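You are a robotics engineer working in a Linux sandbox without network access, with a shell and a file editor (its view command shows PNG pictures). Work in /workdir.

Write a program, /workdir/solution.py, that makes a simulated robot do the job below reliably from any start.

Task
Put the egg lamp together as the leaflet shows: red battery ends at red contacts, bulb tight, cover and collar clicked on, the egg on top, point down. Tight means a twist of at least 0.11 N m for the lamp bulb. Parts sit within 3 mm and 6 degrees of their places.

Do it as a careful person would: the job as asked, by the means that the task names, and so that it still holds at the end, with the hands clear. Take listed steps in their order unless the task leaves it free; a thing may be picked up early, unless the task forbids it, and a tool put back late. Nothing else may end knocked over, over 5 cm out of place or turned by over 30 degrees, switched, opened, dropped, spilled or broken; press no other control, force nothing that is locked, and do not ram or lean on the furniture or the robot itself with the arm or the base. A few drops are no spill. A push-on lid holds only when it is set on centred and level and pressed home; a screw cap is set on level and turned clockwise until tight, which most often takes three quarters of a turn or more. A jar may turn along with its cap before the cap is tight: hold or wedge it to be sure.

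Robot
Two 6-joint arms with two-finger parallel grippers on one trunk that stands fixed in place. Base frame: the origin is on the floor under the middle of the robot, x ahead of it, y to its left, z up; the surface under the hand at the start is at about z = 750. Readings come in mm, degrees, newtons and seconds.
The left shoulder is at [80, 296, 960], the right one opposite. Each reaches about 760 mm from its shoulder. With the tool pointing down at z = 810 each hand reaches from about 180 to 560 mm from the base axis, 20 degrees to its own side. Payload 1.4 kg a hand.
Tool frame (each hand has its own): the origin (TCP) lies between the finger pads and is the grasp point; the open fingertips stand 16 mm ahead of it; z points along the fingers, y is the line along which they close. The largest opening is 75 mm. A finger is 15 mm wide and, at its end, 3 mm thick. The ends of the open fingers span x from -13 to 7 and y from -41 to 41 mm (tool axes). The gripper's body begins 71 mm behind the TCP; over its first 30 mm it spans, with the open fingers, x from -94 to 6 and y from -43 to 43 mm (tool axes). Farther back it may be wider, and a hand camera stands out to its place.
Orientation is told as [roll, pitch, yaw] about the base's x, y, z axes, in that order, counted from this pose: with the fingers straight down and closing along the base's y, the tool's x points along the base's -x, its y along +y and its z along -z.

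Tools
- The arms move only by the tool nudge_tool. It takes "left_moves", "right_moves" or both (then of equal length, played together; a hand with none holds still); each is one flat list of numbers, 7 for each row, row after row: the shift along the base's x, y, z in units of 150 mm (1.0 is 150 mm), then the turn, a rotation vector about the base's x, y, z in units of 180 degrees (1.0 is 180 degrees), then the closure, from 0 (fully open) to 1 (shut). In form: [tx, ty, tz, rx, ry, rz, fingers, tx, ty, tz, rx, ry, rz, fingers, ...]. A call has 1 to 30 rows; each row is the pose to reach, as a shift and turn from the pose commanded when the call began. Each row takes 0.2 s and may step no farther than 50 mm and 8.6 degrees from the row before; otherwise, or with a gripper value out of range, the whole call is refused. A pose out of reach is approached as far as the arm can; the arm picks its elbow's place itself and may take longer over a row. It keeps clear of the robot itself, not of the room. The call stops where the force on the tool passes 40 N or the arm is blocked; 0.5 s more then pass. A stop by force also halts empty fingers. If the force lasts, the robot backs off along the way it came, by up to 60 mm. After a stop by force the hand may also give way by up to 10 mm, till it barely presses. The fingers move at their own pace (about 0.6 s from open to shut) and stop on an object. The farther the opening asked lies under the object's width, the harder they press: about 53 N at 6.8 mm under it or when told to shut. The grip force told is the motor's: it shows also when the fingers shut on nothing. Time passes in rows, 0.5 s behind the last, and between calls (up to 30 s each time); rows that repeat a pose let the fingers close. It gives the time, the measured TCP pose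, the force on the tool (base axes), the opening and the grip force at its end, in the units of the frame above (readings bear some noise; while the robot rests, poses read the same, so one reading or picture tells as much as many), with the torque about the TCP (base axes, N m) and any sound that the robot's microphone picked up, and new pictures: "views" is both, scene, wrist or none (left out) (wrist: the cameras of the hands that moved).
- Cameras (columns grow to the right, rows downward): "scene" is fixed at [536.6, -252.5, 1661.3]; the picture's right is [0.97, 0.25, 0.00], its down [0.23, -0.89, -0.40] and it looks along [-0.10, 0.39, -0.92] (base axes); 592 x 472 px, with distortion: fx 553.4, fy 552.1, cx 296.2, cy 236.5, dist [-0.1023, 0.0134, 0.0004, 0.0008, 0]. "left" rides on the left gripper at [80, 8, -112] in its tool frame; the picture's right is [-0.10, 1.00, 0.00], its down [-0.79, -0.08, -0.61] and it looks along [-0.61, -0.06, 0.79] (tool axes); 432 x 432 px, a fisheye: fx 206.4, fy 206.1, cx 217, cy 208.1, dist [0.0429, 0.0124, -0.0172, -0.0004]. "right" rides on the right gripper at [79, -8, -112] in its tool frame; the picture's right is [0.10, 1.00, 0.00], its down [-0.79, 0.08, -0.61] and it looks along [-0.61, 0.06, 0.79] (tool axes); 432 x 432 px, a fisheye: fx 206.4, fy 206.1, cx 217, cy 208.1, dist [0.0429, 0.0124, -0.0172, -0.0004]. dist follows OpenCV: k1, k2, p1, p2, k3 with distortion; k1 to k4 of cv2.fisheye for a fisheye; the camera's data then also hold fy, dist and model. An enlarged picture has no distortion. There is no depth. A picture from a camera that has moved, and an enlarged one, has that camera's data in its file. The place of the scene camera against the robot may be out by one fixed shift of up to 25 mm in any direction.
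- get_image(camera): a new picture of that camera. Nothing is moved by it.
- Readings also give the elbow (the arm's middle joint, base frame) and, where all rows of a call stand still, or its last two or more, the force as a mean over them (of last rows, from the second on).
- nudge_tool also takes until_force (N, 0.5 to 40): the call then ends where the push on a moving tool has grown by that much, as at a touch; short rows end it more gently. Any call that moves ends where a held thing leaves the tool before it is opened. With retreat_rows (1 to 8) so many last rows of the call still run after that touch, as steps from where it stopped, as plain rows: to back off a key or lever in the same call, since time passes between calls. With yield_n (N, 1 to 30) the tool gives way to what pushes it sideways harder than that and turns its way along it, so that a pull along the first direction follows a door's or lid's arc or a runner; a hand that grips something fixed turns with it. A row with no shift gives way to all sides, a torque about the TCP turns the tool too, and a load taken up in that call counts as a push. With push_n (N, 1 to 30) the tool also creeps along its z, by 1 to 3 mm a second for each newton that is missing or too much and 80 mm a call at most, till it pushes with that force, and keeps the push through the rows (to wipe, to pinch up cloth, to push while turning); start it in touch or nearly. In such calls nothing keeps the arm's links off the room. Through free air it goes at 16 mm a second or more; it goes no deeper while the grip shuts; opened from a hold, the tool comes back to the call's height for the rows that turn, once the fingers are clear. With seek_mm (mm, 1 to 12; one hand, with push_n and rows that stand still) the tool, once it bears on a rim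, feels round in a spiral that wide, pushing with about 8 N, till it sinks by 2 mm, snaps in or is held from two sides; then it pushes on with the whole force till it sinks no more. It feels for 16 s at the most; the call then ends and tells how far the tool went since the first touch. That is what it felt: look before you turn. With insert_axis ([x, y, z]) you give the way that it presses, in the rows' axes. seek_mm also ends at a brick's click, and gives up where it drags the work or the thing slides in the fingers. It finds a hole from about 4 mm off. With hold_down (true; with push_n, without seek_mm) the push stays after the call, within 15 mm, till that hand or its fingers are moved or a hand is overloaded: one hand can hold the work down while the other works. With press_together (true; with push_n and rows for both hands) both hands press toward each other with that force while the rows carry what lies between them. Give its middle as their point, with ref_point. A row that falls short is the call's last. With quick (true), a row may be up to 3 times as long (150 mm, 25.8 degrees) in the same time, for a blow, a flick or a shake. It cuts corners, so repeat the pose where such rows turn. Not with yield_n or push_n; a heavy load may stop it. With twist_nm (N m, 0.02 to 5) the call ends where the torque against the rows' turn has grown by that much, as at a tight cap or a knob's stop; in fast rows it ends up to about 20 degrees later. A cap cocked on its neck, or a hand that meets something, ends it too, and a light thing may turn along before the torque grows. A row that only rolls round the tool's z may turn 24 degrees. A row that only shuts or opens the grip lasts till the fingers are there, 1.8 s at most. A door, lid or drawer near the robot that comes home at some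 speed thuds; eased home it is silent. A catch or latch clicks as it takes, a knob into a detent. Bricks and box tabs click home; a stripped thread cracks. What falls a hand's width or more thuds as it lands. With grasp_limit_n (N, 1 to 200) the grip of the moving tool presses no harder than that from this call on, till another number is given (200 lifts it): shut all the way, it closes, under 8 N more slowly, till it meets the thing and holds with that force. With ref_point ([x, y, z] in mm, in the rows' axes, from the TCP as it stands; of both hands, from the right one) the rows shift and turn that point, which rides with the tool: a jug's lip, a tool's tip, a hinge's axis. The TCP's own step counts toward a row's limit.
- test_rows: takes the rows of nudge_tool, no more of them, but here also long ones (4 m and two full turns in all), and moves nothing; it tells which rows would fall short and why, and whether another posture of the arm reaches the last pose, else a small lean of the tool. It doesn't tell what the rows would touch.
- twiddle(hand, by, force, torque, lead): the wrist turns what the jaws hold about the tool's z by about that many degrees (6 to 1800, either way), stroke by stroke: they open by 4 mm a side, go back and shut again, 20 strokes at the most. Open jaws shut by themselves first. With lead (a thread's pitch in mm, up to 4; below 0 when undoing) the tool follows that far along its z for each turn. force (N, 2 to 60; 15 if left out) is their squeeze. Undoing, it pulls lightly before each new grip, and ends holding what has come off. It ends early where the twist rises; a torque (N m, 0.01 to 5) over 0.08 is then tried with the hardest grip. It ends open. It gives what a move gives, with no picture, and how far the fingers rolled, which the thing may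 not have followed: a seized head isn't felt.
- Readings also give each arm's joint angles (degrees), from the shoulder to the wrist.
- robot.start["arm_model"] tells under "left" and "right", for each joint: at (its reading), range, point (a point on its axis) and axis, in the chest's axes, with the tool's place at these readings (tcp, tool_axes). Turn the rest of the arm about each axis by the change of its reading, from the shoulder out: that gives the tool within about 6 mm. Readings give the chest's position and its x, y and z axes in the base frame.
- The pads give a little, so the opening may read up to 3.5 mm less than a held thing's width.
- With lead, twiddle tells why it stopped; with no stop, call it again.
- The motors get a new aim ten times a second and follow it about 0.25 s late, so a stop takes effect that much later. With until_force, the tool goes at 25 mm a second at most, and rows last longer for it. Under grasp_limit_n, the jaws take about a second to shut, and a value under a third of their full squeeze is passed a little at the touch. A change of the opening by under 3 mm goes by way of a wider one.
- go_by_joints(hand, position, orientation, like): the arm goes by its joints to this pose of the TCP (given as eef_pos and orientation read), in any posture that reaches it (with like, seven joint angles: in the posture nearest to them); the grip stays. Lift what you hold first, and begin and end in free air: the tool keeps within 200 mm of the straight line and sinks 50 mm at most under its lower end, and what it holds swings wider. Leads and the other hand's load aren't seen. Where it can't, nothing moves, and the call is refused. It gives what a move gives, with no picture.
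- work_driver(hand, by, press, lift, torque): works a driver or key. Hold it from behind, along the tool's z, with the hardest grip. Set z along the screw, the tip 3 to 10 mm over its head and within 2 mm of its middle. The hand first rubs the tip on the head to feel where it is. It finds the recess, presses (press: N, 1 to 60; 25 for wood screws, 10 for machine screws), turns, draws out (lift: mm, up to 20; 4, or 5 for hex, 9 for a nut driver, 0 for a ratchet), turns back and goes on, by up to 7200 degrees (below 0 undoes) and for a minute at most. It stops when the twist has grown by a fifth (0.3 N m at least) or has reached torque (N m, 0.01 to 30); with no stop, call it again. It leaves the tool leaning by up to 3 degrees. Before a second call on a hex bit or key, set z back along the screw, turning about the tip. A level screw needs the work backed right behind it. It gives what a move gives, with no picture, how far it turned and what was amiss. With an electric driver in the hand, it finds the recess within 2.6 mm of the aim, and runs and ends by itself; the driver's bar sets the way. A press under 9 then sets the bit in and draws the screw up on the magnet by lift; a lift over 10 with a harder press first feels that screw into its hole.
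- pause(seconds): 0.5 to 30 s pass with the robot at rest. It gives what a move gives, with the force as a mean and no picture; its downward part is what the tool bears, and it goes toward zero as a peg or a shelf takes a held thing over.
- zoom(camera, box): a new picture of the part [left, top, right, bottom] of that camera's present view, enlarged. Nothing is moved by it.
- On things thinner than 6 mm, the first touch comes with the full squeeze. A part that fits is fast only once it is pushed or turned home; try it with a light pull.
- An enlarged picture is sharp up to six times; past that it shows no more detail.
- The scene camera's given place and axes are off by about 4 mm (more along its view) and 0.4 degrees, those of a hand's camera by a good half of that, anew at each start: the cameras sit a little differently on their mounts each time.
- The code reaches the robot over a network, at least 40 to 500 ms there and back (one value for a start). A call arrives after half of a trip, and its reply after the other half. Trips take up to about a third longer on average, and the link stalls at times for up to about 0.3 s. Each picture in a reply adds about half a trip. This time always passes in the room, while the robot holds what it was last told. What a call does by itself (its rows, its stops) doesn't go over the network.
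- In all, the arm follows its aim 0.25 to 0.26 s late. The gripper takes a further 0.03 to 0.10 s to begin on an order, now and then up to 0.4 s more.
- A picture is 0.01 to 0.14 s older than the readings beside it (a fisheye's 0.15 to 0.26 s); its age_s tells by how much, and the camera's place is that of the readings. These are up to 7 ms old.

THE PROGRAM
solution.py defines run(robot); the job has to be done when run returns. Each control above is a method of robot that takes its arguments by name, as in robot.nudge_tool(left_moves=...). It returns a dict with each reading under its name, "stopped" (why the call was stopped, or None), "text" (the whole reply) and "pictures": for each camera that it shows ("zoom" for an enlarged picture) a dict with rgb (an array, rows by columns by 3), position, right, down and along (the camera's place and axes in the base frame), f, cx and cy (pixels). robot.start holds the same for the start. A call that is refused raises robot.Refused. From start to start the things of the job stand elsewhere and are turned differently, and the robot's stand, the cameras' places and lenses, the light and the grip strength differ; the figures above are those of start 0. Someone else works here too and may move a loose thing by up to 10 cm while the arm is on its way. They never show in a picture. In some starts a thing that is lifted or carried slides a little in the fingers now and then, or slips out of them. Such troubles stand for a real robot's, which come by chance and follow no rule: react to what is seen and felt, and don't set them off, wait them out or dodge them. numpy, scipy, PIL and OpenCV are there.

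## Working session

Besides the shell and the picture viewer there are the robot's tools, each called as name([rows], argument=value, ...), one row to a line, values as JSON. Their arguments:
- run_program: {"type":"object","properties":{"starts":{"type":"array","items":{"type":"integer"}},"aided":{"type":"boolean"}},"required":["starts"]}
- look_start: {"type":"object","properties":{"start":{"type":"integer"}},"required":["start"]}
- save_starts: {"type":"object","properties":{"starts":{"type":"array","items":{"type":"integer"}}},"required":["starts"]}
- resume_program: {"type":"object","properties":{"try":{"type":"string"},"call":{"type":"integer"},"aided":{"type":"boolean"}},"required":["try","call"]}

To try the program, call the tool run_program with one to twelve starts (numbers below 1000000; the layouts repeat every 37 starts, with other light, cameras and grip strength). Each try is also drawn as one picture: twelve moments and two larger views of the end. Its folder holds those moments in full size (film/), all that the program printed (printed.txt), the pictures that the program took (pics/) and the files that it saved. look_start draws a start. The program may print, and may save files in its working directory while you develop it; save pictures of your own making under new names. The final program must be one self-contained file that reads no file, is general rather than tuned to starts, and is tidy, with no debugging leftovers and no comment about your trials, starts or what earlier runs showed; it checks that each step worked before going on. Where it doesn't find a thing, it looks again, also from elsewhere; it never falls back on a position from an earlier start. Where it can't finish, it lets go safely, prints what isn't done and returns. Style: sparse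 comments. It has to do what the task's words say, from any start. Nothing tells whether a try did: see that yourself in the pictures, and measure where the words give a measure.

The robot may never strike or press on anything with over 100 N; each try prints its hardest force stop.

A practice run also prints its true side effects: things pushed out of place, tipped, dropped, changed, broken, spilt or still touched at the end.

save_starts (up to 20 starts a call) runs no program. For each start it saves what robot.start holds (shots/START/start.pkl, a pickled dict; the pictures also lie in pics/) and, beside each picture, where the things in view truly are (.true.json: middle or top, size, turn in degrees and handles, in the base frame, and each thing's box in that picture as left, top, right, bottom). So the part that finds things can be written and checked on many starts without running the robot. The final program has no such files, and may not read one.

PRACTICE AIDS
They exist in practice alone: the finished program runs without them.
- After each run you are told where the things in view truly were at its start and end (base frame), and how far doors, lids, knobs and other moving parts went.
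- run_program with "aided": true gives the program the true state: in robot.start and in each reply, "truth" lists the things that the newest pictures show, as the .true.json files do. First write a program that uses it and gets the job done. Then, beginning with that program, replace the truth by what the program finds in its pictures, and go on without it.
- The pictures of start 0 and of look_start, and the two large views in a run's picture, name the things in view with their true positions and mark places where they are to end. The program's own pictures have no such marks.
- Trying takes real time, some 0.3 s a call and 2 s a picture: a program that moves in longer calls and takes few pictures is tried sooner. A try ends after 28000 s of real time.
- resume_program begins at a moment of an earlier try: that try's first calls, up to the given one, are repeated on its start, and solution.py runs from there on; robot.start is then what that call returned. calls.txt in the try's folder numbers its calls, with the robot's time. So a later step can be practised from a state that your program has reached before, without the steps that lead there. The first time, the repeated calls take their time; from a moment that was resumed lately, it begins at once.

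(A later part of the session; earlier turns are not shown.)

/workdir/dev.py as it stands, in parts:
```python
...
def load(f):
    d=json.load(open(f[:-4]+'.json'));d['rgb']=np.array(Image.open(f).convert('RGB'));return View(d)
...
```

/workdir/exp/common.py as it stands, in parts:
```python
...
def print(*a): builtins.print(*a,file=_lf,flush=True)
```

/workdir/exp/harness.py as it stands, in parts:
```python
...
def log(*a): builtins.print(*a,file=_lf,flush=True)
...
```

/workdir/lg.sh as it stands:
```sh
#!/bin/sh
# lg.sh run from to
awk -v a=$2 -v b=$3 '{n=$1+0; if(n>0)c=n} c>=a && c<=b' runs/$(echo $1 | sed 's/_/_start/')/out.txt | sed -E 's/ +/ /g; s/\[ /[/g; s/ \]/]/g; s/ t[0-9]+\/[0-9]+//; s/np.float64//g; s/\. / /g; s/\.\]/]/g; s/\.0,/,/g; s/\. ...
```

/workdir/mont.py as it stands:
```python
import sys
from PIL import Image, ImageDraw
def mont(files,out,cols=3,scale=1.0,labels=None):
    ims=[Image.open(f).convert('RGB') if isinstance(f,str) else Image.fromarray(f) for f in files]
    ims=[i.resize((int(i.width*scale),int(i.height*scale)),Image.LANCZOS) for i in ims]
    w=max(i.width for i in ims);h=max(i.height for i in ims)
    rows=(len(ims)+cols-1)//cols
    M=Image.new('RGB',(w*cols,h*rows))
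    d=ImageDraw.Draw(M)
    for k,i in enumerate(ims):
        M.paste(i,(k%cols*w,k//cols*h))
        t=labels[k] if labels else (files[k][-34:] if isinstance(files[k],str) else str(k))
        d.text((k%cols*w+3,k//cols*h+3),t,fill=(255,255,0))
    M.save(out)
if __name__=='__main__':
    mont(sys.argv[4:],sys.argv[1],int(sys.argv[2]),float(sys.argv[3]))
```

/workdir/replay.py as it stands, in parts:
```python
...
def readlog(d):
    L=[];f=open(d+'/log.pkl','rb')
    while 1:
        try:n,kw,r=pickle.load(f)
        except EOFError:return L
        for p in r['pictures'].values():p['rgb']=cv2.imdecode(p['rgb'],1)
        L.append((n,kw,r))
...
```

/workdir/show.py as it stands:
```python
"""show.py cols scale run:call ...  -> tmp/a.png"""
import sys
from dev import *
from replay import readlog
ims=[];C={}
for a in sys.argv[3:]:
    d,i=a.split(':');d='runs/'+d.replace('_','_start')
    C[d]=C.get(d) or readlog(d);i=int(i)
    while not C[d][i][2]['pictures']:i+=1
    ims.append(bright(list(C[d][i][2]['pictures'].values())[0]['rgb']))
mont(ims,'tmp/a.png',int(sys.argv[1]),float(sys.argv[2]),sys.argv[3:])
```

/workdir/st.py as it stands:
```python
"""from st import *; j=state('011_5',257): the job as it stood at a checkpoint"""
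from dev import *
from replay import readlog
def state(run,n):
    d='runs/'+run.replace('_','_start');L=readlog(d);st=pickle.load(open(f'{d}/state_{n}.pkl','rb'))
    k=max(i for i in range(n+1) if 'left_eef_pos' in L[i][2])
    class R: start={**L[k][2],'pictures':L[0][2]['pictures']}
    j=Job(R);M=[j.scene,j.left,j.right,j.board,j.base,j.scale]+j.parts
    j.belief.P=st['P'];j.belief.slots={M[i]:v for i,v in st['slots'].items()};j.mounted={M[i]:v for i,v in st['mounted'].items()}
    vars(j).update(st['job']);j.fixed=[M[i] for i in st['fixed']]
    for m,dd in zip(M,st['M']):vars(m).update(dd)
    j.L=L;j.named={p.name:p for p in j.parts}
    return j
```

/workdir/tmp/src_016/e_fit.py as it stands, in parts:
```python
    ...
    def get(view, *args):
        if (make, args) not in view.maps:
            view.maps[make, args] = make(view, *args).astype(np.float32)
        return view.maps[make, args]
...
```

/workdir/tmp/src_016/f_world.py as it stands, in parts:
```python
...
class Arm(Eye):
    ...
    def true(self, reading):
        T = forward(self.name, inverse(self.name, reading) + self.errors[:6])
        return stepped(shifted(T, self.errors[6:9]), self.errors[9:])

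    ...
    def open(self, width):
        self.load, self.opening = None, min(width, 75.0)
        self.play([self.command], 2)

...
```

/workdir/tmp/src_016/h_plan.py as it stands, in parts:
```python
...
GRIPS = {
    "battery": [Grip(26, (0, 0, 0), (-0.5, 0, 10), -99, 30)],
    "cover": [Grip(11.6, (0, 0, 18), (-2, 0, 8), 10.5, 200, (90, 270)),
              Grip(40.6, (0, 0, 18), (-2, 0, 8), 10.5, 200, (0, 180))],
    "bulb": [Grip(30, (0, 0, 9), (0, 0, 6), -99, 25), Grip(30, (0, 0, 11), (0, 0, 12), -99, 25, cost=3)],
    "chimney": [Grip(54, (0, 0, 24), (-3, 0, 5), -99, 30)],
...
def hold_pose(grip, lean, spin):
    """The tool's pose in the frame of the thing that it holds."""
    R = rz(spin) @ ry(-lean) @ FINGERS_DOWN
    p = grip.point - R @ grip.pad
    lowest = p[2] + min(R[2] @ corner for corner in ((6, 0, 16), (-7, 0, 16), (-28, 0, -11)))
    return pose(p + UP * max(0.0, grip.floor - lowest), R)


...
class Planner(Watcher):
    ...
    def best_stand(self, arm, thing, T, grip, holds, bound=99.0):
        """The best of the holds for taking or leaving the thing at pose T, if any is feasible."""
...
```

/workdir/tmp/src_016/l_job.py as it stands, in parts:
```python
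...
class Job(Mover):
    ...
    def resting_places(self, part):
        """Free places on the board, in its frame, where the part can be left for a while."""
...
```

View /workdir/tmp/a.png

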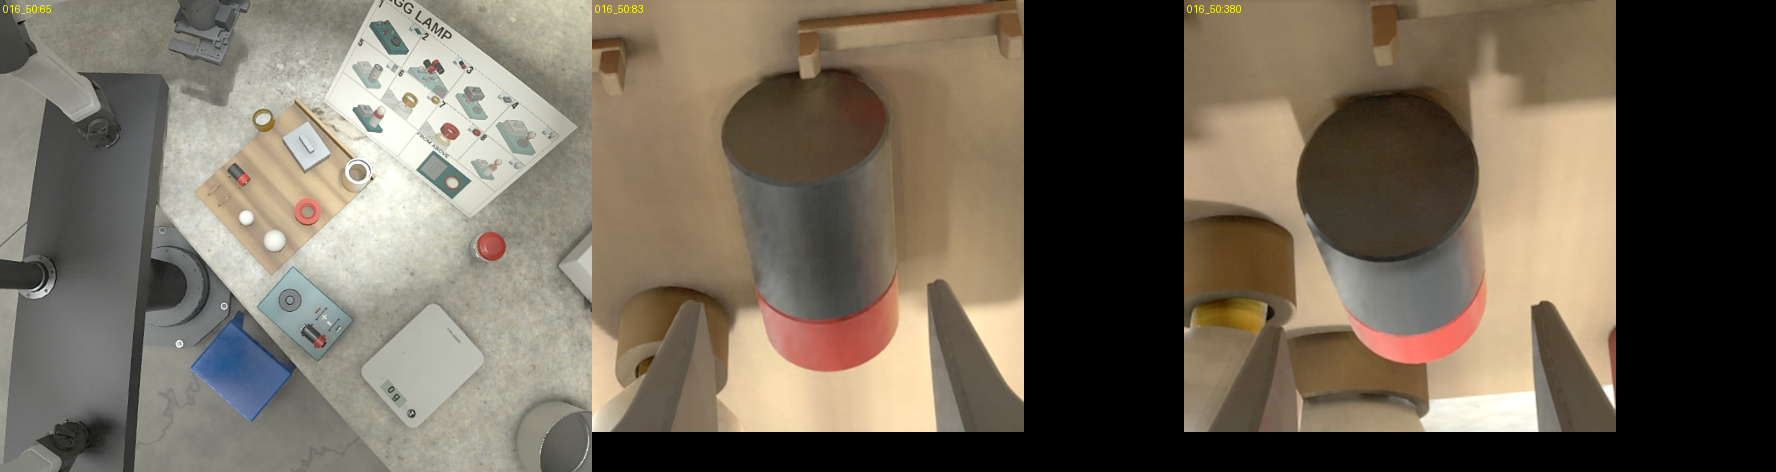

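```bash
cd /workdir; for a in "016_45 288 330" "016_40 443 464" "016_41 218 241" "016_50 364 400"; do echo == $a; ./lg.sh $a 170 | grep -E "search|DROP|TROUBLE|TAKE|SET|False" | sed -E 's/(0\.[0-9][0-9])[0-9]+/\1/'; done; ./py show.py 4 0.9 016_45:298 016_45:302 016_40:453 016_40:455
```

```text
== 016_45 288 330
 288 DROP chimney [537.5 -6.8 887.5]
 290 TROUBLE dropped
 299 search chimney 0.55 [0.57, 0.55, 0.53] d[17 10.5 -18.3 0.1 0.8 2.2] |err [-15.7 141.3 8.6] tilt 96.1 true [569, -52, 777] t90 y-138.0
 302 search chimney 0.0 [0.41, 0.4, 0.38] d[-9.6 4 11.4 0.5 -0.5 3.1] |err [-15.7 141.3 8.6] tilt 96.1 true [569, -52, 777] t90 y-138.0
 302 search chimney 0.0 [0.53, 0.52, 0.46] d[1.3 -0.5 -6.3 -0.4 4 -5.7] |err [-27.1 34.6 113.4] tilt 0.5 true [569, -52, 777] t90 y-138.0
 304 search chimney 0.54 [0.7, 0.54, 0.54] d[5.5 1.6 -8.8 -0.9 0.8 -0.6] |err [-225 -72.5 -2.8] tilt 89.1 true [569, -52, 777] t90 y-138.0
 306 search chimney 0.0 [0.33, 0.24, 0.23] d[-3.9 2.1 -5.7 6.2 6.6 2.2] |err [-225 -72.5 -2.8] tilt 89.1 true [569, -52, 777] t90 y-138.0
 306 search chimney 0.0 [0.7, 0.54, 0.43] d[5.5 1.6 -8.8 -0.9 0.8 -0.6] |err [-27.1 34.6 113.4] tilt 0.5 true [569, -52, 777] t90 y-138.0
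 308 search chimney 0.0 [0.71, 0.65, 0.57] d[14.2 -2.6 -12.2 -1.9 2.3 -3.1] |err [-27.1 34.6 113.4] tilt 0.5 true [569, -52, 777] t90 y-138.0
 310 search chimney 0.0 [0.7, 0.66, 0.54] d[9.1 -1.9 -11.7 -1.9 2.2 -3.3] |err [-27.1 34.6 113.4] tilt 0.5 true [569, -52, 777] t90 y-138.0
 310 TROUBLE the chimney is not to be found
 316 search chimney 0.55 [0.57, 0.56, 0.55] d[3.6 0.5 -10.7 2.3 -1.9 -5.1] |err [-15.5 141.2 8.8] tilt 95.2 true [569, -52, 777] t90 y-138.0
 319 search chimney 0.0 [0.4, 0.34, 0.21] d[-12.1 0.3 14.9 -1.3 1.2 1.3] |err [-15.5 141.2 8.8] tilt 95.2 true [569, -52, 777] t90 y-138.0
 319 search chimney 0.0 [0.57, 0.53, 0.44] d[3.6 0.5 -10.7 2.3 -1.9 -5.1] |err [-27.1 34.6 113.4] tilt 0.5 true [569, -52, 777] t90 y-138.0
 321 search chimney 0.53 [0.68, 0.57, 0.54] d[5.6 1.7 -8.7 -0.9 0.9 -0.5] |err [-224.3 -73.2 -1.3] tilt 87.4 true [569, -52, 777] t90 y-138.0
 323 search chimney 0.0 [0.35, 0.3, 0.23] d[-1.3 2.3 -11.5 13.6 7.1 3] |err [-224.3 -73.2 -1.3] tilt 87.4 true [569, -52, 777] t90 y-138.0
 323 search chimney 0.0 [0.68, 0.57, 0.48] d[5.6 1.7 -8.7 -0.9 0.9 -0.5] |err [-27.1 34.6 113.4] tilt 0.5 true [569, -52, 777] t90 y-138.0
 325 search chimney 0.0 [0.71, 0.66, 0.6] d[12.5 -1.2 -10.2 -2 2.5 -3.4] |err [-27.1 34.6 113.4] tilt 0.5 true [569, -52, 777] t90 y-138.0
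 327 search chimney 0.0 [0.69, 0.67, 0.57] d[11.5 -0.3 -9 -2.3 2.8 -4] |err [-27.1 34.6 113.4] tilt 0.5 true [569, -52, 777] t90 y-138.0
 327 TROUBLE the chimney is not to be found
== 016_40 443 464
 443 DROP collar [466.5 27.7 909.4]
 445 TROUBLE dropped
 455 search collar 0.62 [0.63, 0.6, 0.37] d[-1.6 2.5 4.2 8.5 6.9 2.9] |err [3.4 -0.1 0.2] tilt 10.9 true [529, 62, 767] t167 y-89.0
 457 search collar 0.0 [0.35] d[-4.8 2.3 9 2.2 -10.5 0.1] |err [3.4 -0.1 0.2] tilt 10.9 true [529, 62, 767] t167 y-89.0
 457 search collar 0.0 [0.32, 0.31, 0.28] d[0.7 -4.6 -9.8 6.2 1.5 -0.1] |err [-59.7 -58 141.5] tilt 0.3 true [529, 62, 767] t167 y-89.0
 459 search collar 0.0 [0.31, 0.29, 0.28] d[-5.6 -2.3 5.1 3.3 -10.2 0.1] |err [-59.7 -58 141.5] tilt 0.3 true [529, 62, 767] t167 y-89.0
 461 search collar 0.0 [0.31, 0.3, 0.29] d[-4.9 -2 1.9 2.8 -8.7 2.2] |err [-59.7 -58 141.5] tilt 0.3 true [529, 62, 767] t167 y-89.0
 463 search collar 0.0 [0.3, 0.3, 0.25] d[-5.5 -2 6.1 1.3 -12.2 -0.3] |err [-59.7 -58 141.5] tilt 0.3 true [529, 62, 767] t167 y-89.0
 463 TROUBLE the collar is not to be found
== 016_41 218 241
 218 DROP chimney [505.1 57.1 904.1]
 220 TROUBLE dropped
 229 search chimney 0.0 [0.68, 0.52, 0.51] d[9 -6.8 -23.3 -0.4 1.4 1.4] |err [-219.6 163.4 127.6] tilt 0.3 true [734, -128, 776] t90 y-45.0
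 231 search chimney 0.58 [0.62, 0.59, 0.58] d[1.4 -2.5 -4.6 -0.8 0.6 -8.7] |err [-280.9 362.6 12.6] tilt 90.7 true [734, -128, 776] t90 y-45.0
 233 search chimney 0.0 [0.42, 0.41, 0.4] d[-1.6 0.6 6.6 -0.6 -0.8 1] |err [-280.9 362.6 12.6] tilt 90.7 true [734, -128, 776] t90 y-45.0
 233 search chimney 0.0 [0.62, 0.59, 0.59] d[1.4 -2.5 -4.6 -0.8 0.6 -8.7] |err [-219.6 163.4 127.6] tilt 0.3 true [734, -128, 776] t90 y-45.0
 235 search chimney 0.0 [0.63, 0.61, 0.6] d[-1.8 3.7 -6.4 3.8 -3.7 1] |err [-219.6 163.4 127.6] tilt 0.3 true [734, -128, 776] t90 y-45.0
 237 search chimney 0.58 [0.6, 0.58, 0.56] d[4.5 -4.9 -1.3 4.8 -3.6 2.6] |err [-708.1 495.1 10.7] tilt 3.4 true [734, -128, 776] t90 y-45.0
 239 TROUBLE the left arm falls short
 241 TROUBLE no hand can bring the chimney to its place
== 016_50 364 400
 365 SET battery at [-30.9 -76.2 21.4] want [-30 -75 23]
 367 TAKE battery left 26 cost 0.9 lean 110 tilt 20 33
 381 SET battery at [-16.4 -74.3 21.9] want [-15 -75 23]
 383 TAKE battery left 26 cost 4.0 lean 130 tilt 40 33
 385 sight left battery False [0.48, 0.48, 0.48] d[-2.4 -0.6 0.7 1.2 1.2 0.4] |err [2.3 1.8 0.9] tilt 90.1 true [364, 190, 771] t34 y-43.0
 385 TROUBLE the battery is not to be found
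 392 search battery 0.63 [0.64, 0.44, 0.44] d[1.4 -0.8 -0.7 -0.2 -0.2 -1.6] |err [-0.2 1 1.3] tilt 89.7 true [364, 190, 771] t34 y-43.0
 394 search battery 0.85 [0.85, 0.38, 0.25] d[1 -1.2 -1.1 0.2 0.2 -3.1] |err [0.8 -0.2 0.9] tilt 90.3 true [364, 190, 771] t34 y-43.0
 394 TAKE battery left 26 cost 5.3 lean 130 tilt 40 33
```

View /workdir/tmp/a.png

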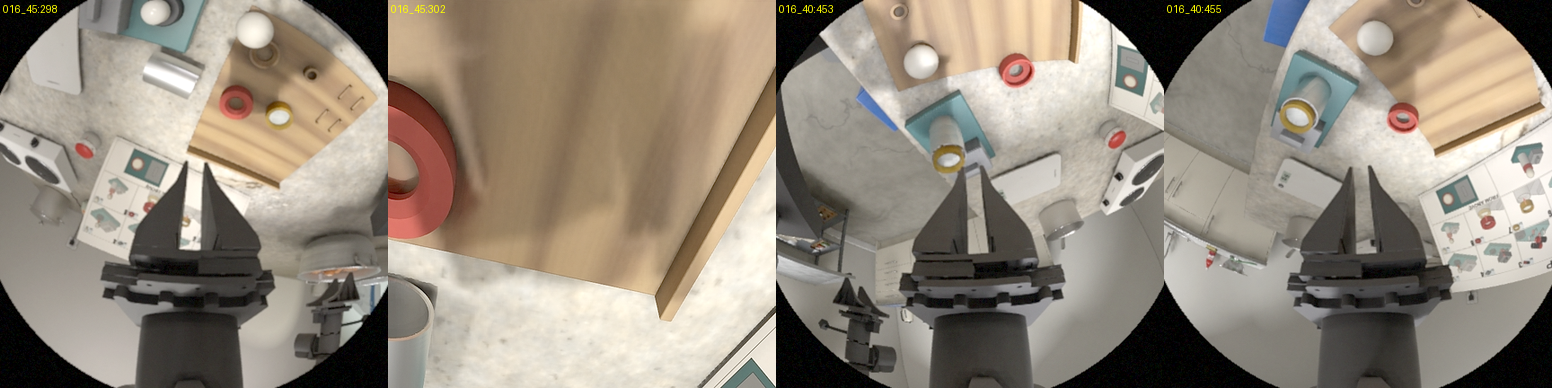

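```bash
cd /workdir; ./lg.sh 014_17 309 328 150 | grep -vE "sight|load"; for a in "016_38 364 378" "016_44 163 171" "016_48 350 359" "016_49 139 144" "016_55 88 97"; do echo == $a; ./lg.sh $a 170 | grep -vE " [lr] [0-9]+ at|SINK" | sed -E 's/(0\.[0-9][0-9])[0-9]+/\1/'; done
```

```text
 309 stock [0.78, 0.57]
 309 TAKE egg right 45 cost 0.4 lean 20 tilt 21 63
310 r 18 at [391.5 -72.2 840.2] q [31 25 107 28 84 -18] lag [-0.6 -0.9 0.7 -0.4 0.1 0.2] F [-1.7, -0.3, 0.5] w 62.9 0.1 
312 r 11 at [402.4 -62 798] q [30 33 106 22 82 -18] lag [-0.4 -1.6 0.6 -0.2 -0.1 0.1] F [-0.8, -0.6, 0.8] w 62.9 0.1 
314 r 1 at [401.6 -60.4 797.9] q [31 33 106 22 82 -18] lag [-0.1 -1.1 0.5 -0.3 -0.1 0.2] F [-0.6, -0.5, 0.7] w 62.9 0.1 
315 r 1 at [401.5 -59.5 798.1] q [31 33 106 22 82 -17] lag [-0.2 -0.2 0.8 -0 -0.1 0.1] F [-0.6, -0.9, 2.5] w 44.7 13.1 {'grasp_limit_n': 10} 
316 r 4 at [401.3 -60.1 815.6] q [31 31 105 26 82 -17] lag [-0.4 -0.8 -1.7 -0.2 0.2 0] F [0.9, 0.4, -1.5] w 44.7 13.6 
318 r 21 at [495.2 -106.1 929.8] q [21 37 67 56 87 -2] lag [-1.8 0.4 0.9 0.2 0.1 0.4] F [-0.3, -0.1, -0.4] w 44.7 13.3 
 318 DROP egg [498.8 -104.3 922]
319 r 1 at [495.4 -106.3 929.6] q [21 37 67 56 88 -1] lag [-1.6 0.2 0.6 -0.1 0 0.3] F [-0.8, -0.9, -0.7] w 54.5 0.0 
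320 r 1 at [496.5 -106.4 929.6] q [21 37 67 56 87 -1] lag [-0.4 0.1 0.6 0.2 0 0.2] F [-1, 0.1, 0.1] w 40.3 7.8 
 320 TROUBLE dropped
321 r 1 at [496.5 -106.4 929.6] q [21 37 67 56 87 -1] lag [-0.4 0.1 0.6 0.2 0 0.2] F [0, 0.3, 0.7] w 40.3 7.6 
324 r 3 at [496.5 -106.4 929.5] q [21 37 67 56 87 -1] lag [-0.4 0.1 0.5 0.2 0 0.2] F [0.3, 0.2, 0.2] w 40.3 7.6 
326 r 6 at [498.6 -105.1 930.8] q [20 26 88 34 87 -1] lag [-2 -1.5 -0.6 -0.4 0.4 -0.2] F [-0.6, -0.5, -0.1] w 39.8 9.0 
 328 TROUBLE stopped in row 6 (right hand): the held thing left the tool; the commanded pose is now the measured one
== 016_38 364 378
 365 SET collar at [38.5 1.1 119.9] want [42 0 117.5]
 371 sight right base True [0.61, 0.61, 0.6] d[0.2 -0.5 0.2 0.2 -0.2 -0.2] |err [2.2 -0.8 0.6] tilt 0.1 true [481, -121, 774] t0 y-139.0
 371 sight right collar True [0.88] d[-0.6 0.3 1.8 -4.8 9.2 -0] |err [2.1 -0.1 1] tilt 7.1 true [459, -144, 870] t7 y137.0
 371 CHECK collar [31.3 2.7 120.9] [-6.9 1.6 56.9] TRUE [([31.7, 2.9, 120], 7, -84.0)]
 373 sight right base True [0.62, 0.62, 0.54] d[-0.5 0.5 -0.6 -0.4 0.7 0.4] |err [3.2 0.4 0.6] tilt 0.1 true [481, -121, 774] t0 y-139.0
 373 sight right collar True [0.86, 0.86, 0.86] d[-0.8 0.1 -1.3 0.1 -0.2 -0] |err [2.5 1 -0.2] tilt 6.9 true [459, -144, 870] t7 y137.0
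 373 CHECK collar [31.9 2.1 119.6] [-6.7 1.5 56.9] TRUE [([31.7, 2.9, 120], 7, -84.0)]
 373 TROUBLE the collar does not sit right
 376 TAKE collar right 56 cost 0.0 lean 20 tilt 13 74
 378 sight right collar True [0.84, 0.84, 0.84] d[-1.5 -1.7 0.1 -0.1 0.3 0.2] |err [1.2 -0.5 -0.1] tilt 7.2 true [459, -144, 870] t7 y137.0
== 016_44 163 171
 165 search bulb 0.59 [0.66, 0.59, 0.59] d[1.8 -0.7 -9.1 0.2 -0.1 -0] |err [5.4 -5.5 12.4] tilt 156.5 true [415, -115, 765] t90 y63.0
 167 search bulb 0.71 [0.71, 0.44, 0.43] d[0.6 0.9 -0.6 0.1 0.2 -8.7] |err [2 -0.7 -0.9] tilt 80.3 true [415, -115, 765] t90 y63.0
 167 TAKE bulb right 30 cost 9.2 lean 70 tilt 22 37
 169 sight right bulb True [0.73, 0.72, 0.72] d[-4.3 2.5 1.6 3.5 7.3 2.5] |err [-1.7 1.5 0.5] tilt 88.2 true [415, -115, 765] t90 y63.0
 170 TROUBLE the right arm falls short
 171 TROUBLE the right arm falls short
== 016_48 350 359
 350 SET chimney at [43 0.4 68.5] want [42 0 67]
 354 sight right base True [0.82, 0.63, 0.63] d[-2.3 -0.2 1.9 0.1 0.2 -0.1] |err [-4.9 -1.6 0.5] tilt 0.1 true [522, -217, 774] t0 y152.0
 354 sight right chimney True [0.75, 0.75, 0.65] d[2 0.6 -1.5 -0.2 0.5 0.2] |err [-4.6 -1.3 0.9] tilt 0.5 true [486, -197, 817] t0 y180.0
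 354 CHECK chimney [40.9 -0.3 67.9] [-0.5 -0.1 57.3] TRUE [([41.2, -0.8, 67], 0, 28.0)]
CHECKPOINT chimney 354
 356 stock [0.76, 0.71, 0.73, 0.7]
 356 TAKE lens left 47 cost 0.0 lean 10 tilt 8 65
 358 sight left lens False [0.08] d[-1.7 -0.6 1.4 -0.6 0.5 0.1] |err [34.3 67.2 1.4] tilt 1.7 true [487, 61, 769] t0 y50.0
 358 TROUBLE the lens is not to be found
== 016_49 139 144
 139 search bulb 0.80 [0.8, 0.63, 0.35] d[-0.2 -0.4 -1.7 -0.2 0.1 -6.5] |err [1.7 1.1 -1.2] tilt 80.3 true [416, 98, 772] t90 y162.0
 141 search bulb 0.78 [0.78, 0.54, 0.41] d[-1 -1.2 0 -1.3 0.5 -5.9] |err [0.6 -0.1 0.5] tilt 81.4 true [416, 98, 772] t90 y162.0
 141 stock []
 141 TAKE cover left 11.6 cost 0.1 lean 10 tilt 10 30
 143 sight left cover False [0.13, 0.12, 0.11] d[5.8 2.8 -6.8 -0.8 -10 2.1] |err [64.9 -73.2 2.1] tilt 0.6 true [281, 382, 776] t0 y126.0
 143 TROUBLE the cover is not to be found
== 016_55 88 97
 90 SET battery at [-41.3 22.2 42.4] want [-42 22 43]
 93 sight right base True [0.88] d[-0.4 1.4 0.1 -0.1 -0 0.2] |err [-0.2 -2.2 0.5] tilt 0.0 true [490, -163, 774] t0 y148.0
 93 sight right battery True [0.7, 0.7, 0.7] d[-5.4 3.8 5.3 -1.3 -2.1 0.2] |err [-4.9 0.5 4.6] tilt 87.5 true [513, -203, 793] t11 y-32.0
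 93 CHECK battery [-34.7 21.8 47.6] [-57.2 -0.1 2.5] TRUE [([-40.7, 21.7, 43], 11, -180.0)]
 95 sight right base True [0.82, 0.82] d[0.3 0.3 -0.5 -0.1 0 0.1] |err [0.7 -2.2 0.5] tilt 0.0 true [490, -163, 774] t0 y148.0
 95 sight right battery True [0.7, 0.69, 0.67] d[0.8 -2.4 0.8 0.5 0.6 -1.8] |err [-3.9 -1.3 5.4] tilt 88.3 true [513, -203, 793] t11 y-32.0
 95 CHECK battery [-36.6 23.4 48.4] [-57.2 1.7 1.7] TRUE [([-40.7, 21.7, 43], 11, -180.0)]
 95 TROUBLE the battery does not sit right
```

```bash
cd /workdir; ./lg.sh 016_38 345 369 175 | grep -v "sight right base"; ./lg.sh 016_44 168 176 170; ./py - <<'E'
from replay import readlog
L=readlog('runs/016_start44')
for i in(170,171):print([l for l in L[i][2]['text'].split('\n') if not l.startswith(('left','chest'))])
E
```

```text
345 r 9 at [444.5 -166.6 888.4] q [20 11 121 6 88 -1] lag [1.6 2.5 4.5 0.9 -0.7 -0.1] F [-1.7, -1.2, 6.9] w 55.2 24.0 
346 r 7 at [445.2 -163.5 888.6] q [21 11 121 6 89 -1] lag [3.6 0 4.7 0.5 -1.2 0] F [-2.9, -1.7, 8.2] w 55.2 24.4 
347 r 9 at [443.5 -166.4 888.6] q [20 11 122 5 88 -1] lag [3.7 3.4 4.7 0.9 -1.1 -0.1] F [-1.1, 0.4, 5] w 55.2 23.8 
348 r 9 at [446.5 -163.5 888.7] q [21 12 120 6 88 -1] lag [1.6 1.3 4.8 0.6 -0.8 0.1] F [-2.5, -1, 7.6] w 55.2 24.3 
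349 r 9 at [443.7 -164.1 888.8] q [21 11 122 4 89 -1] lag [6.4 2.6 4.9 0.7 -1.8 0.1] F [0.7, -0.3, 5.9] w 55.0 24.3 
350 r 9 at [448.4 -167.3 888.5] q [20 12 120 6 88 -2] lag [2.7 1.7 4.6 0.6 -0.7 -0.2] F [-2.9, 0.2, 6.2] w 55.0 24.2 
351 r 9 at [446.7 -162.4 889] q [21 12 121 5 89 -1] lag [7.5 -0.1 5.1 -0.1 -1.6 -0.1] F [-0.7, -1.9, 7.6] w 55.0 24.4 
 351 RUB collar 4 False 8
 351 SINK collar [1.4 -2.7 0] False 9
352 r 4 at [448.1 -163 889.5] q [21 12 121 5 90 -1] lag [1.4 -0.6 0.5 0 -0.2 -0.2] F [-2.1, 0, 2.6] w 55.0 23.5 
353 r 4 at [446.7 -163.8 902.2] q [21 10 119 9 90 -1] lag [0.1 -1.4 -1.8 -0.2 0.2 -0.2] F [0.5, 0.1, -0.7] w 55.0 24.0 
 354 load True [0.68, 0.68, 0.68] d[0.1 0 -0.2 -1.3 2.7 -0.1] in hand [4.7 -0 12.6] [-39.3 -0.5 -41.7] |err [1.6 1.3 0.5] tilt 2.2 true [456, -149, 890] t2 y141.0
355 r 4 at [440.1 -166.3 893.4] q [21 9 123 4 89 -1] lag [-1.4 -1.3 -0.6 -0.5 0.3 -0.2] F [1.1, 0.4, -0.2] w 55.0 23.9 
356 r 4 at [443.2 -163.5 888.1] q [21 10 124 2 88 -1] lag [1.6 1.4 4.2 0.2 -0.4 -0.1] F [-4.3, -1.7, 10.2] w 55.0 23.7 
357 r 8 at [442.7 -162.6 888.7] q [21 10 124 1 88 -1] lag [3.2 1.2 4.8 0.4 -0.7 0] F [-0.1, -0.9, 5.1] w 55.0 24.2 
358 r 9 at [444.3 -164.4 888] q [20 10 124 1 88 -1] lag [1.5 2.9 4.1 0.8 -0.6 -0] F [-3.2, -1.5, 8.2] w 55.0 24.2 
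359 r 7 at [444.6 -161.3 888.4] q [21 10 124 1 88 -1] lag [3 0.5 4.5 0.3 -0.7 0.1] F [-3.1, -1.8, 7.6] w 55.0 23.6 
360 r 7 at [440 -167.1 885.3] q [21 10 125 1 88 -1] lag [0.3 0.9 1.3 0.2 -0.1 -0.3] F [-0.3, 0.2, 0.7] w 55.0 24.1 
 360 RUB collar 4 True 4
 360 SINK collar [1.8 -1 0] True 5
361 r 4 at [439 -167.5 896.9] q [20 8 124 5 88 -1] lag [-0.7 0.4 -2.1 0.2 0.2 -0.2] F [-0.3, 0.2, -0.7] w 55.0 23.1 
 362 load True [0.74, 0.74, 0.74] d[-0.6 -0.2 0.5 -0.9 3.1 -0.1] in hand [4.8 0 11.7] [-41.5 -1.1 -39.5] |err [1.8 0 0.7] tilt 3.4 true [448, -151, 885] t4 y140.0
363 r 3 at [439.2 -164.6 891.1] q [21 8 127 -2 89 -1] lag [-0.8 0.2 -2.1 -0.2 0.4 -0.1] F [-0.6, 0.1, -0.6] w 55.0 23.6 
364 r 4 at [442.9 -164.6 886.5] q [21 9 128 -5 88 -1] lag [2.8 0.2 3.4 0.2 -0.8 -0.1] F [-2.1, -0.8, 4.8] w 55.0 23.7 
 364 SINK collar 4 True 1
365 r 2 at [443.2 -163.4 881.5] q [21 10 129 -6 89 -1] lag [3.1 1.4 4.3 0.2 -1 -0] F [-2.9, -1.1, 5.4] w 55.0 23.5 
 365 SINK collar 6 True 1
 365 SET collar at [38.5 1.1 119.9] want [42 0 117.5]
366 r 3 at [445.7 -162.2 881] q [21 10 129 -8 88 -1] lag [5.5 2.6 8 0.5 -1.6 0.1] F [-5.8, -2.6, 10.5] w 55.0 23.7 
367 r 3 at [449.7 -160.8 879.5] q [21 11 130 -10 88 -1] lag [9.5 4 11.5 1.2 -2.7 0] F [-4.2, -2.2, 8.1] w 54.8 23.1 heard: snap
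368 r 4 at [449.9 -160.4 880.5] q [21 11 130 -10 88 -1] lag [0.2 0.4 1 0.3 -0.2 0.1] F [-3.1, -1.3, 5.5] w 54.6 22.7 
369 r 1 at [449.5 -159.5 880.2] q [21 11 130 -11 88 -1] lag [-0.2 1.3 0.7 0.2 -0.3 0.2] F [-1.8, 0.4, 0.4] w 74.0 0.0 
168 r 22 at [421.5 -109.1 803.4] q [34 57 63 79 92 -112] lag [-0.5 -0.8 0.4 -0.2 -0.1 -0.4] F [-0.2, -0.5, 0] w 37.2 0.1 
 169 sight right bulb True [0.73, 0.72, 0.72] d[-4.3 2.5 1.6 3.5 7.3 2.5] |err [-1.7 1.5 0.5] tilt 88.2 true [415, -115, 765] t90 y63.0
 170 TROUBLE the right arm falls short
 171 TROUBLE the right arm falls short
 173 TAKE bulb right 30 cost 1.6 lean 110 tilt 22 37
175 r 37 at [390.6 -105.9 804.3] q [34 30 107 28 111 57] lag [-0.1 -0.1 1.3 0 0.3 0.3] F [-0.3, -0.4, 0.6] w 37.2 0.0 
 176 sight right bulb True [0.82, 0.82, 0.82] d[0.9 -2 0.2 1.2 2.4 -1] |err [-1 -0.2 0.6] tilt 90.8 true [415, -115, 765] t90 y63.0
['clock: 415.2', 'right_eef_pos: [441.6, -97.3, 796.6]', 'right_orientation: [17.9, -11.1, 147.7]', 'right_wrist_force: [-2.5, -1.8, -0.3]', 'right_wrist_torque: [0.03, -0.06, -0.01]', 'right_width: 37.2', 'right_gripper_force: 0.1', 'right_joint angles: [32.4, 61.6, 0.0, 55.0, 84.3, 88.1, -117.4]', 'right_elbow: [274.8, -167.0, 1086.6]', 'right hand out of reach, approached as far as the arm can: row 5 (row 5: joint 4, 6 at its end (1 is at the shoulder); short by 4.0 mm and 1.0 degrees)', "right joints allow a turn about the tool's z of: [10.0, 0.0]"]
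['clock: 416.7', 'right_eef_pos: [451.2, -92.0, 802.7]', 'right_orientation: [16.0, -10.2, 148.0]', 'right_wrist_force: [0.1, -0.1, -1.0]', 'right_wrist_torque: [0.07, -0.09, 0.02]', 'right_width: 37.2', 'right_gripper_force: 0.1', 'right_joint angles: [32.3, 61.7, 0.0, 52.8, 84.2, 88.1, -117.4]', 'right_elbow: [273.1, -167.7, 1087.6]', 'right hand out of reach, approached as far as the arm can: row 4 (row 4: joint 4, 6 at its end (1 is at the shoulder); short by 6.0 mm and 0.0 degrees)', "right joints allow a turn about the tool's z of: [0.0, 0.0]"]
```

```bash
cd /workdir; ./py - <<'E'
import pickle,glob,re
s=pickle.load(open('shots/0/start.pkl','rb'))
for h in('left','right'):
    m=s['arm_model'][h]
    print([j['range'] for j in m['joints']] if 'joints' in m else m)
import numpy as np
Q=[]
for d in glob.glob('runs/01[246]_start*'):
    f=open(d+'/log.pkl','rb');i=0
    while 1:
        try:a,b,c=pickle.load(f)
        except EOFError:break
        for h in('left','right'):
            if h+'_joint angles' in c:Q.append(c[h+'_joint angles'])
        for l in c.get('text','').split('\n'):
            if 'out of reach' in l:print(d,i,l[:5],l[55:200])
        i+=1
Q=np.array(Q);print(Q.min(0),Q.max(0))
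E
```

```text
{'at': [11.03, 6.47, 0.0, 93.08, 80.27, 90.27, 10.81], 'range': [[-148.0, 173.0], [-88.0, 118.0], [0.0, 0.0], [2.0, 175.0], [-88.0, 88.0], [2.0, 178.0], [-118.0, 118.0]], 'point': [[60.0, 300.0, -40.9], [79.6, 296.1, 0.0], [79.6, 296.1, 0.0], [108.8, 290.5, 262.3], [355.8, 242.3, 280.8], [394.8, 234.7, 207.0], [356.1, 242.4, 171.5]], 'axis': [[0.0, 0.0, -1.0], [0.1914, 0.9815, 0.0], [0.0, 0.0, 0.0], [0.1914, 0.9815, 0.0], [0.1914, 0.9815, 0.0], [0.9815, -0.1914, 0.0031], [-0.004, -0.0041, 1.0]], 'slides': [False, False, False, False, False, False, False], 'tcp': [312.6, 243.1, 40.4], 'tool_axes': [[-1.0, 0.0039, -0.004], [0.0039, 1.0, 0.0041], [0.004, 0.0041, -1.0]]}
{'at': [42.68, 14.15, 0.0, 88.84, 77.34, 90.27, 42.07], 'range': [[-148.0, 173.0], [-88.0, 118.0], [0.0, 0.0], [2.0, 175.0], [-88.0, 88.0], [2.0, 178.0], [-118.0, 118.0]], 'point': [[60.0, -300.0, -40.9], [74.7, -286.4, 0.0], [74.7, -286.4, 0.0], [122.1, -242.7, 256.0], [307.5, -71.7, 259.3], [336.3, -45.2, 185.1], [307.2, -72.2, 150.1]], 'axis': [[0.0, 0.0, 1.0], [-0.678, 0.7351, 0.0], [0.0, 0.0, 0.0], [-0.678, 0.7351, 0.0], [-0.678, 0.7351, 0.0], [-0.7351, -0.6779, 0.0059], [-0.0012, -0.0074, -1.0]], 'slides': [False, False, False, False, False, False, False], 'tcp': [263.0, -73.7, 19.1], 'tool_axes': [[-0.9999, -0.0108, 0.0013], [-0.0108, 0.9999, -0.0074], [-0.0012, -0.0074, -1.0]]}
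runs/016_start44 170 right an: row 5 (row 5: joint 4, 6 at its end (1 is at the shoulder); short by 4.0 mm and 1.0 degrees)
runs/016_start44 171 right an: row 4 (row 4: joint 4, 6 at its end (1 is at the shoulder); short by 6.0 mm and 0.0 degrees)
runs/012_start2 181 right an: row 14 (row 14: joint 4 at its end (1 is at the shoulder); short by 6.0 mm and 4.0 degrees)
runs/012_start2 186 right an: row 11 (row 11: joint 4 at its end (1 is at the shoulder); short by 8.0 mm and 3.0 degrees)
runs/012_start7 60 right an: row 8 (row 8: the arm would meet the robot's body; short by 7.0 mm and 0.0 degrees)
runs/012_start7 66 right an: row 8 (row 8: the arm would meet the robot's body; short by 7.0 mm and 0.0 degrees)
runs/012_start7 72 right an: row 8 (row 8: the arm would meet the robot's body; short by 7.0 mm and 0.0 degrees)
runs/012_start7 74 right an: row 3 (row 3: the arm would meet the robot's body; short by 3.0 mm and 1.0 degrees)
runs/016_start41 239 left  n: row 2 (row 2: the arm would meet the robot's body; short by 10.0 mm and 2.0 degrees)
[-112.6  -30.7    0.    31.2  -28.9   33.1 -117.4] [ 90.6  70.8   0.  159.2  87.8 137.2 113.9]
```

```bash
cd /workdir; for f in runs/012_start*/out.txt runs/014_start*/out.txt; do echo $(echo $f | cut -d/ -f2) $(grep -E "TAKE|DROP" $f | grep -v "cost 0.0" | awk '{if($2=="DROP")printf "! "; else printf "%s%s:%s ", substr($3,1,3), substr($4,1,1), $7}'); done | cut -c1-230; cat t3.py | head -60
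```

```text
012_start0 basr:1.8 basr:0.6 basr:1.2 batr:1.8 batr:0.5 covl:0.2 covr:1.5 bulr:0.3 chil:1.2 lenl:1.1 colr:1.8 eggr:0.2
012_start1 basr:1.2 batr:2.0 batr:2.5 batr:0.3 covr:0.4 chir:1.3 coll:0.6 colr:0.8
012_start12 eggl:0.5 basr:3.8 basr:1.8 basr:0.8 basr:2.0 basr:1.3 batr:1.4 batr:5.0 covl:0.1 covr:4.9 bulr:0.3 chil:2.6 lenr:1.5 colr:3.3 eggr:0.3
012_start13 basr:1.9 batl:1.4 batr:0.8 batr:1.9 covl:1.4 bull:0.3 chil:0.3 lenl:0.7 lenl:0.7 coll:0.8 eggr:0.4
012_start14 eggr:2.1 basr:0.7 batr:2.5 batr:1.2 covl:0.1 covr:1.2 chil:0.3 chir:0.1 lenr:0.3 colr:1.1
012_start2 basr:0.8 batr:1.0 batr:1.4
012_start3 eggr:2.5 basr:2.9 basr:0.7 batl:0.5 batr:0.9 batr:0.7 covl:3.0 chil:1.2 lenr:1.1 coll:1.8 eggr:0.3
012_start4 basr:1.3 basr:2.5 basr:0.1 batr:1.9 batr:0.4 covl:0.2 covr:0.3 chil:1.2 lenl:0.1 colr:1.8 colr:2.8 eggr:0.4
012_start5 basr:3.4 batr:1.8 batr:1.0 batr:1.0 covr:2.5
012_start6 eggl:0.1 basr:0.9 basr:1.9 basr:0.7 batr:1.1 batr:1.0 covl:0.2 covr:0.7 chir:1.2 lenl:1.3 colr:0.8
012_start7 basr:1.9 batr:1.8 batr:0.4 batr:0.8 batr:0.5 covl:0.3 covr:0.3 chil:0.2 chir:0.1 colr:0.6
012_start8 basr:5.0 basr:1.3 basr:1.2 batr:0.9 batr:0.8 batr:1.0 covr:2.5 bulr:0.3 chir:1.2 lenr:0.3 colr:1.4 eggr:0.4 eggr:0.3 eggr:0.3 eggl:2.6 eggr:0.3
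014_start10 basr:1.2 basr:0.1 batr:2.8 ! batr:0.6 ! lenl:1.5 ! batr:4.4 batl:0.3 batr:0.8 covl:0.4 ! covr:3.2 chil:2.5 ! chil:2.8 lenr:0.3 colr:1.2 ! colr:2.6
014_start11 basr:1.4 batr:1.3 batr:0.9 covr:2.9 ! chil:1.2 ! chir:3.9
014_start15 basr:1.9 batr:0.9 batr:0.5 covr:2.4 chil:1.2 ! chil:1.2 lenr:2.7 ! lenr:2.8 colr:1.9 !
014_start16 basr:1.0 basr:1.2 batr:1.2 batr:3.2 covl:4.6 ! covl:0.4 covr:1.3 ! bulr:0.1 chil:0.2 lenl:0.3 coll:1.1 ! coll:1.3 eggr:0.4 ! eggl:2.1
014_start17 basr:2.9 basr:2.2 batr:1.6 batr:0.4 covl:0.1 covr:1.4 chil:2.6 lenr:2.7 ! lenr:1.1 colr:1.7 eggr:0.4 ! eggr:0.4
014_start19 basr:0.9 batr:2.3 ! batr:2.6 batr:0.3 batr:0.3 ! batr:2.3 batr:1.0 covr:2.4 bull:6.7 bull:4.6 ! bulr:7.3 bull:6.0 bull:4.5 bulr:4.0 chil:1.1 lenr:0.2 colr:0.9 ! colr:0.4 !
014_start2 basr:0.8 batr:1.0 ! batr:1.6 batr:1.2 ! batr:2.9 batr:1.7 covl:0.3 covr:0.8 ! chil:0.9 lenr:2.5 ! lenl:2.5 colr:1.0 eggr:0.4 ! eggr:0.2
014_start5 basr:3.2 batr:1.7 batr:2.8 covr:2.5 chir:0.3 lenr:1.2 ! lenr:0.3 colr:3.1 eggr:0.3
014_start7 basr:1.9 batr:2.1 batr:0.4 covl:0.3 ! covr:0.3 ! chir:2.5 colr:0.6 ! colr:0.2 !
014_start9 basr:2.5 basr:0.9 basr:2.2 batr:0.8 ! batr:1.9 batr:2.0 covl:0.3 covr:4.9 ! bulr:6.1 bulr:4.6 bull:4.5 chil:2.6 lenr:1.1 colr:1.5 eggr:0.3
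# planner feasibility on saved layouts, with true places
import sys
from dev import *
def world(s):
    st=pickle.load(open(f'shots/{s}/start.pkl','rb'))
    class R: start=st
    j=Job(R)
    def flat(t):return pose(t['centre'][:2]+[750],rz(t['yaw']))
    for th in (j.board,j.base,j.scale):
        t=tr(s,th.name)
        if t:th.T=flat(t[0])
    j.table_edge=pose((170,30,750),rz(-45))
    j.table_edge=pose(apply(j.board.T,(0,-205,0)),rz(-45))
    k=0
    for p in j.parts:
        t=tr(s,p.name)
        if not t: print('missing',p.name);continue
        t=t[k if p.name=='battery' else 0] if p.name!='egg' else tr(s,'duck egg')[0];k+=p.name=='battery'
        p.T=pose(t['centre'],rz(t['yaw'])@(ry(90) if p.name=='battery' else ry(t['tilt']) if p.name=='egg' else np.eye(3)))
    j.redness={1:-1,-1:1}
    return j
def show(t): return f'{t.cost:.1f} {t.arm and t.arm.name[0]} lean {t.arm and round(tilt_of(t.pick.hold))}'
if __name__=='__main__':
  for s in map(int,sys.argv[1:]):
    j=world(s);t0=time.time()
    c,w=j.base_way(j.others(j.base));fc,fw=j.base_way(j.others(j.base,*j.parts));w=fw if fc<c-2.5 else w
    print(s,'cost %.1f %.1f'%(c,fc),'from',j.base.T[:2,3].round(),round(yaw_of(j.base.T)),'to',w[-1][:2,3].round(),round(yaw_of(w[-1])),'sock',round(span('right',apply(j.base.T,SOCKET))),round(span('right',apply(w[-1],SOCKET))),'t%.0f'%(time.time()-t0))
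    j.base.T=w[-1];out=[]
    if fc<c-2.5: j.parts[6].T=j.board.T@pose(EGG_RING+38.5*UP)
    for p,home in j.steps():
        t0=time.time();t=j.transfer(p,p.T,j.base.T@home);o=f'{p.name} {show(t)}'
        if t.cost>4:
            R=[(j.transfer(p,p.T,j.board.T@pl),j.transfer(p,j.board.T@pl,j.base.T@home)) for pl in j.resting_places(p)]
            if R: a,b=min(R,key=lambda r:r[0].cost+r[1].cost);o+=f' [relay {show(a)} + {show(b)}]'
        if p.name=='bulb':
            p.T=j.base.T@home;st,sw=j.longest_stroke(j.right,p);o+=f' sweep {sw} lean {tilt_of(st.hold):.0f}'
        out.append(o+' t%.0f'%(time.time()-t0));p.T=j.base.T@home;j.mounted[p]=home
    print('   ','; '.join(out),flush=True)
```

```bash
cd /workdir; cat > tmp/q.py <<'E'
from st import *
j=state('016_50',63)
import cProfile,pstats
def stands(self, thing, T):
    found = {}
    for arm, (i, grip), lean in product((self.right, self.left), enumerate(GRIPS[thing.name]), range(-130, 131, 10)):
        stand = self.best_stand(arm, thing, T, grip, [hold_pose(grip, lean, spin) for spin in grip.spins])
        if stand: found[arm, i, lean] = stand
    return found
pr=cProfile.Profile()
for p in j.parts:
    t=time.time();f=stands(j,p,p.T);print(p.name,len(f),round(time.time()-t,2),len(j.resting_places(p)))
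pr.enable();stands(j,j.parts[2],j.parts[2].T);stands(j,j.parts[6],j.parts[6].T);pr.disable();pstats.Stats(pr).sort_stats('cumtime').print_stats(10)
E
./py tmp/q.py | cut -c1-150 | grep -v "^$"; python3 - <<'E'
import json,math
for s in range(20):
    T={}
    for c in('scene','left','right'):
        for t in json.load(open(f'/workdir/shots/{s}/pics/000_{c}.true.json'))['things']: T[t['name']]=t
    b=T['lamp parts board'];print(s,b['centre'][:2],b['yaw'],T['egg lamp base']['centre'][:2],end=' | ')
E
```

```text
collar 7 1.71 4
battery 10 0.54 10
battery 8 0.94 12
lens 9 0.79 4
cover 18 0.21 8
chimney 10 0.41 8
egg 36 2.02 18
bulb 38 1.53 10
         1062224 function calls (1052944 primitive calls) in 3.264 seconds
   Ordered by: cumulative time
   List reduced from 115 to 10 due to restriction <10>
   ncalls  tottime  percall  cumtime  percall filename:lineno(function)
        2    0.005    0.003    3.264    1.632 /workdir/tmp/q.py:4(stands)
      162    0.025    0.000    3.150    0.019 /workdir/src/h_plan.py:53(best_stand)
      740    0.036    0.000    2.567    0.003 /workdir/src/g_see.py:42(gap)
    13884    0.445    0.000    2.219    0.000 /workdir/src/c_shape.py:35(distance)
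    48760    1.675    0.000    1.675    0.000 {method 'reduce' of 'numpy.ufunc' objects}
    13884    0.005    0.000    1.183    0.000 {method 'max' of 'numpy.ndarray' objects}
     6218    0.022    0.000    0.322    0.000 /workdir/src/f_world.py:149(room)
    12048    0.285    0.000    0.287    0.000 /workdir/src/a_kin.py:54(apply)
0 [400.0, 128.0] -43.0 [619.0, -14.0] | 1 [402.0, 116.0] -46.0 [642.0, -62.0] | 2 [408.0, 127.0] -44.0 [540.0, -84.0] | 3 [424.0, 154.0] -58.0 [658.0, -38.0] | 4 [422.0, 114.0] -44.0 [642.0, -97.0] | 5 [446.0, 120.0] -34.0 [652.0, -78.0] | 6 [408.0, 111.0] -43.0 [634.0, -54.0] | 7 [397.0, 63.0] -47.0 [653.0, -72.0] | 8 [437.0, 89.0] -43.0 [695.0, -25.0] | 9 [447.0, 128.0] -37.0 [682.0, -31.0] | 10 [460.0, 104.0] -59.0 [668.0, -84.0] | 11 [457.0, 59.0] -42.0 [643.0, -142.0] | 12 [495.0, 134.0] -45.0 [708.0, -8.0] | 13 [429.0, 234.0] -44.0 [598.0, 13.0] | 14 [460.0, 99.0] -45.0 [646.0, -102.0] | 15 [438.0, 66.0] -41.0 [591.0, -92.0] | 16 [417.0, 192.0] -36.0 [602.0, -1.0] | 17 [429.0, 95.0] -48.0 [679.0, -50.0] | 18 [384.0, 97.0] -45.0 [595.0, -75.0] | 19 [389.0, 99.0] -45.0 [608.0, -43.0] | 
```

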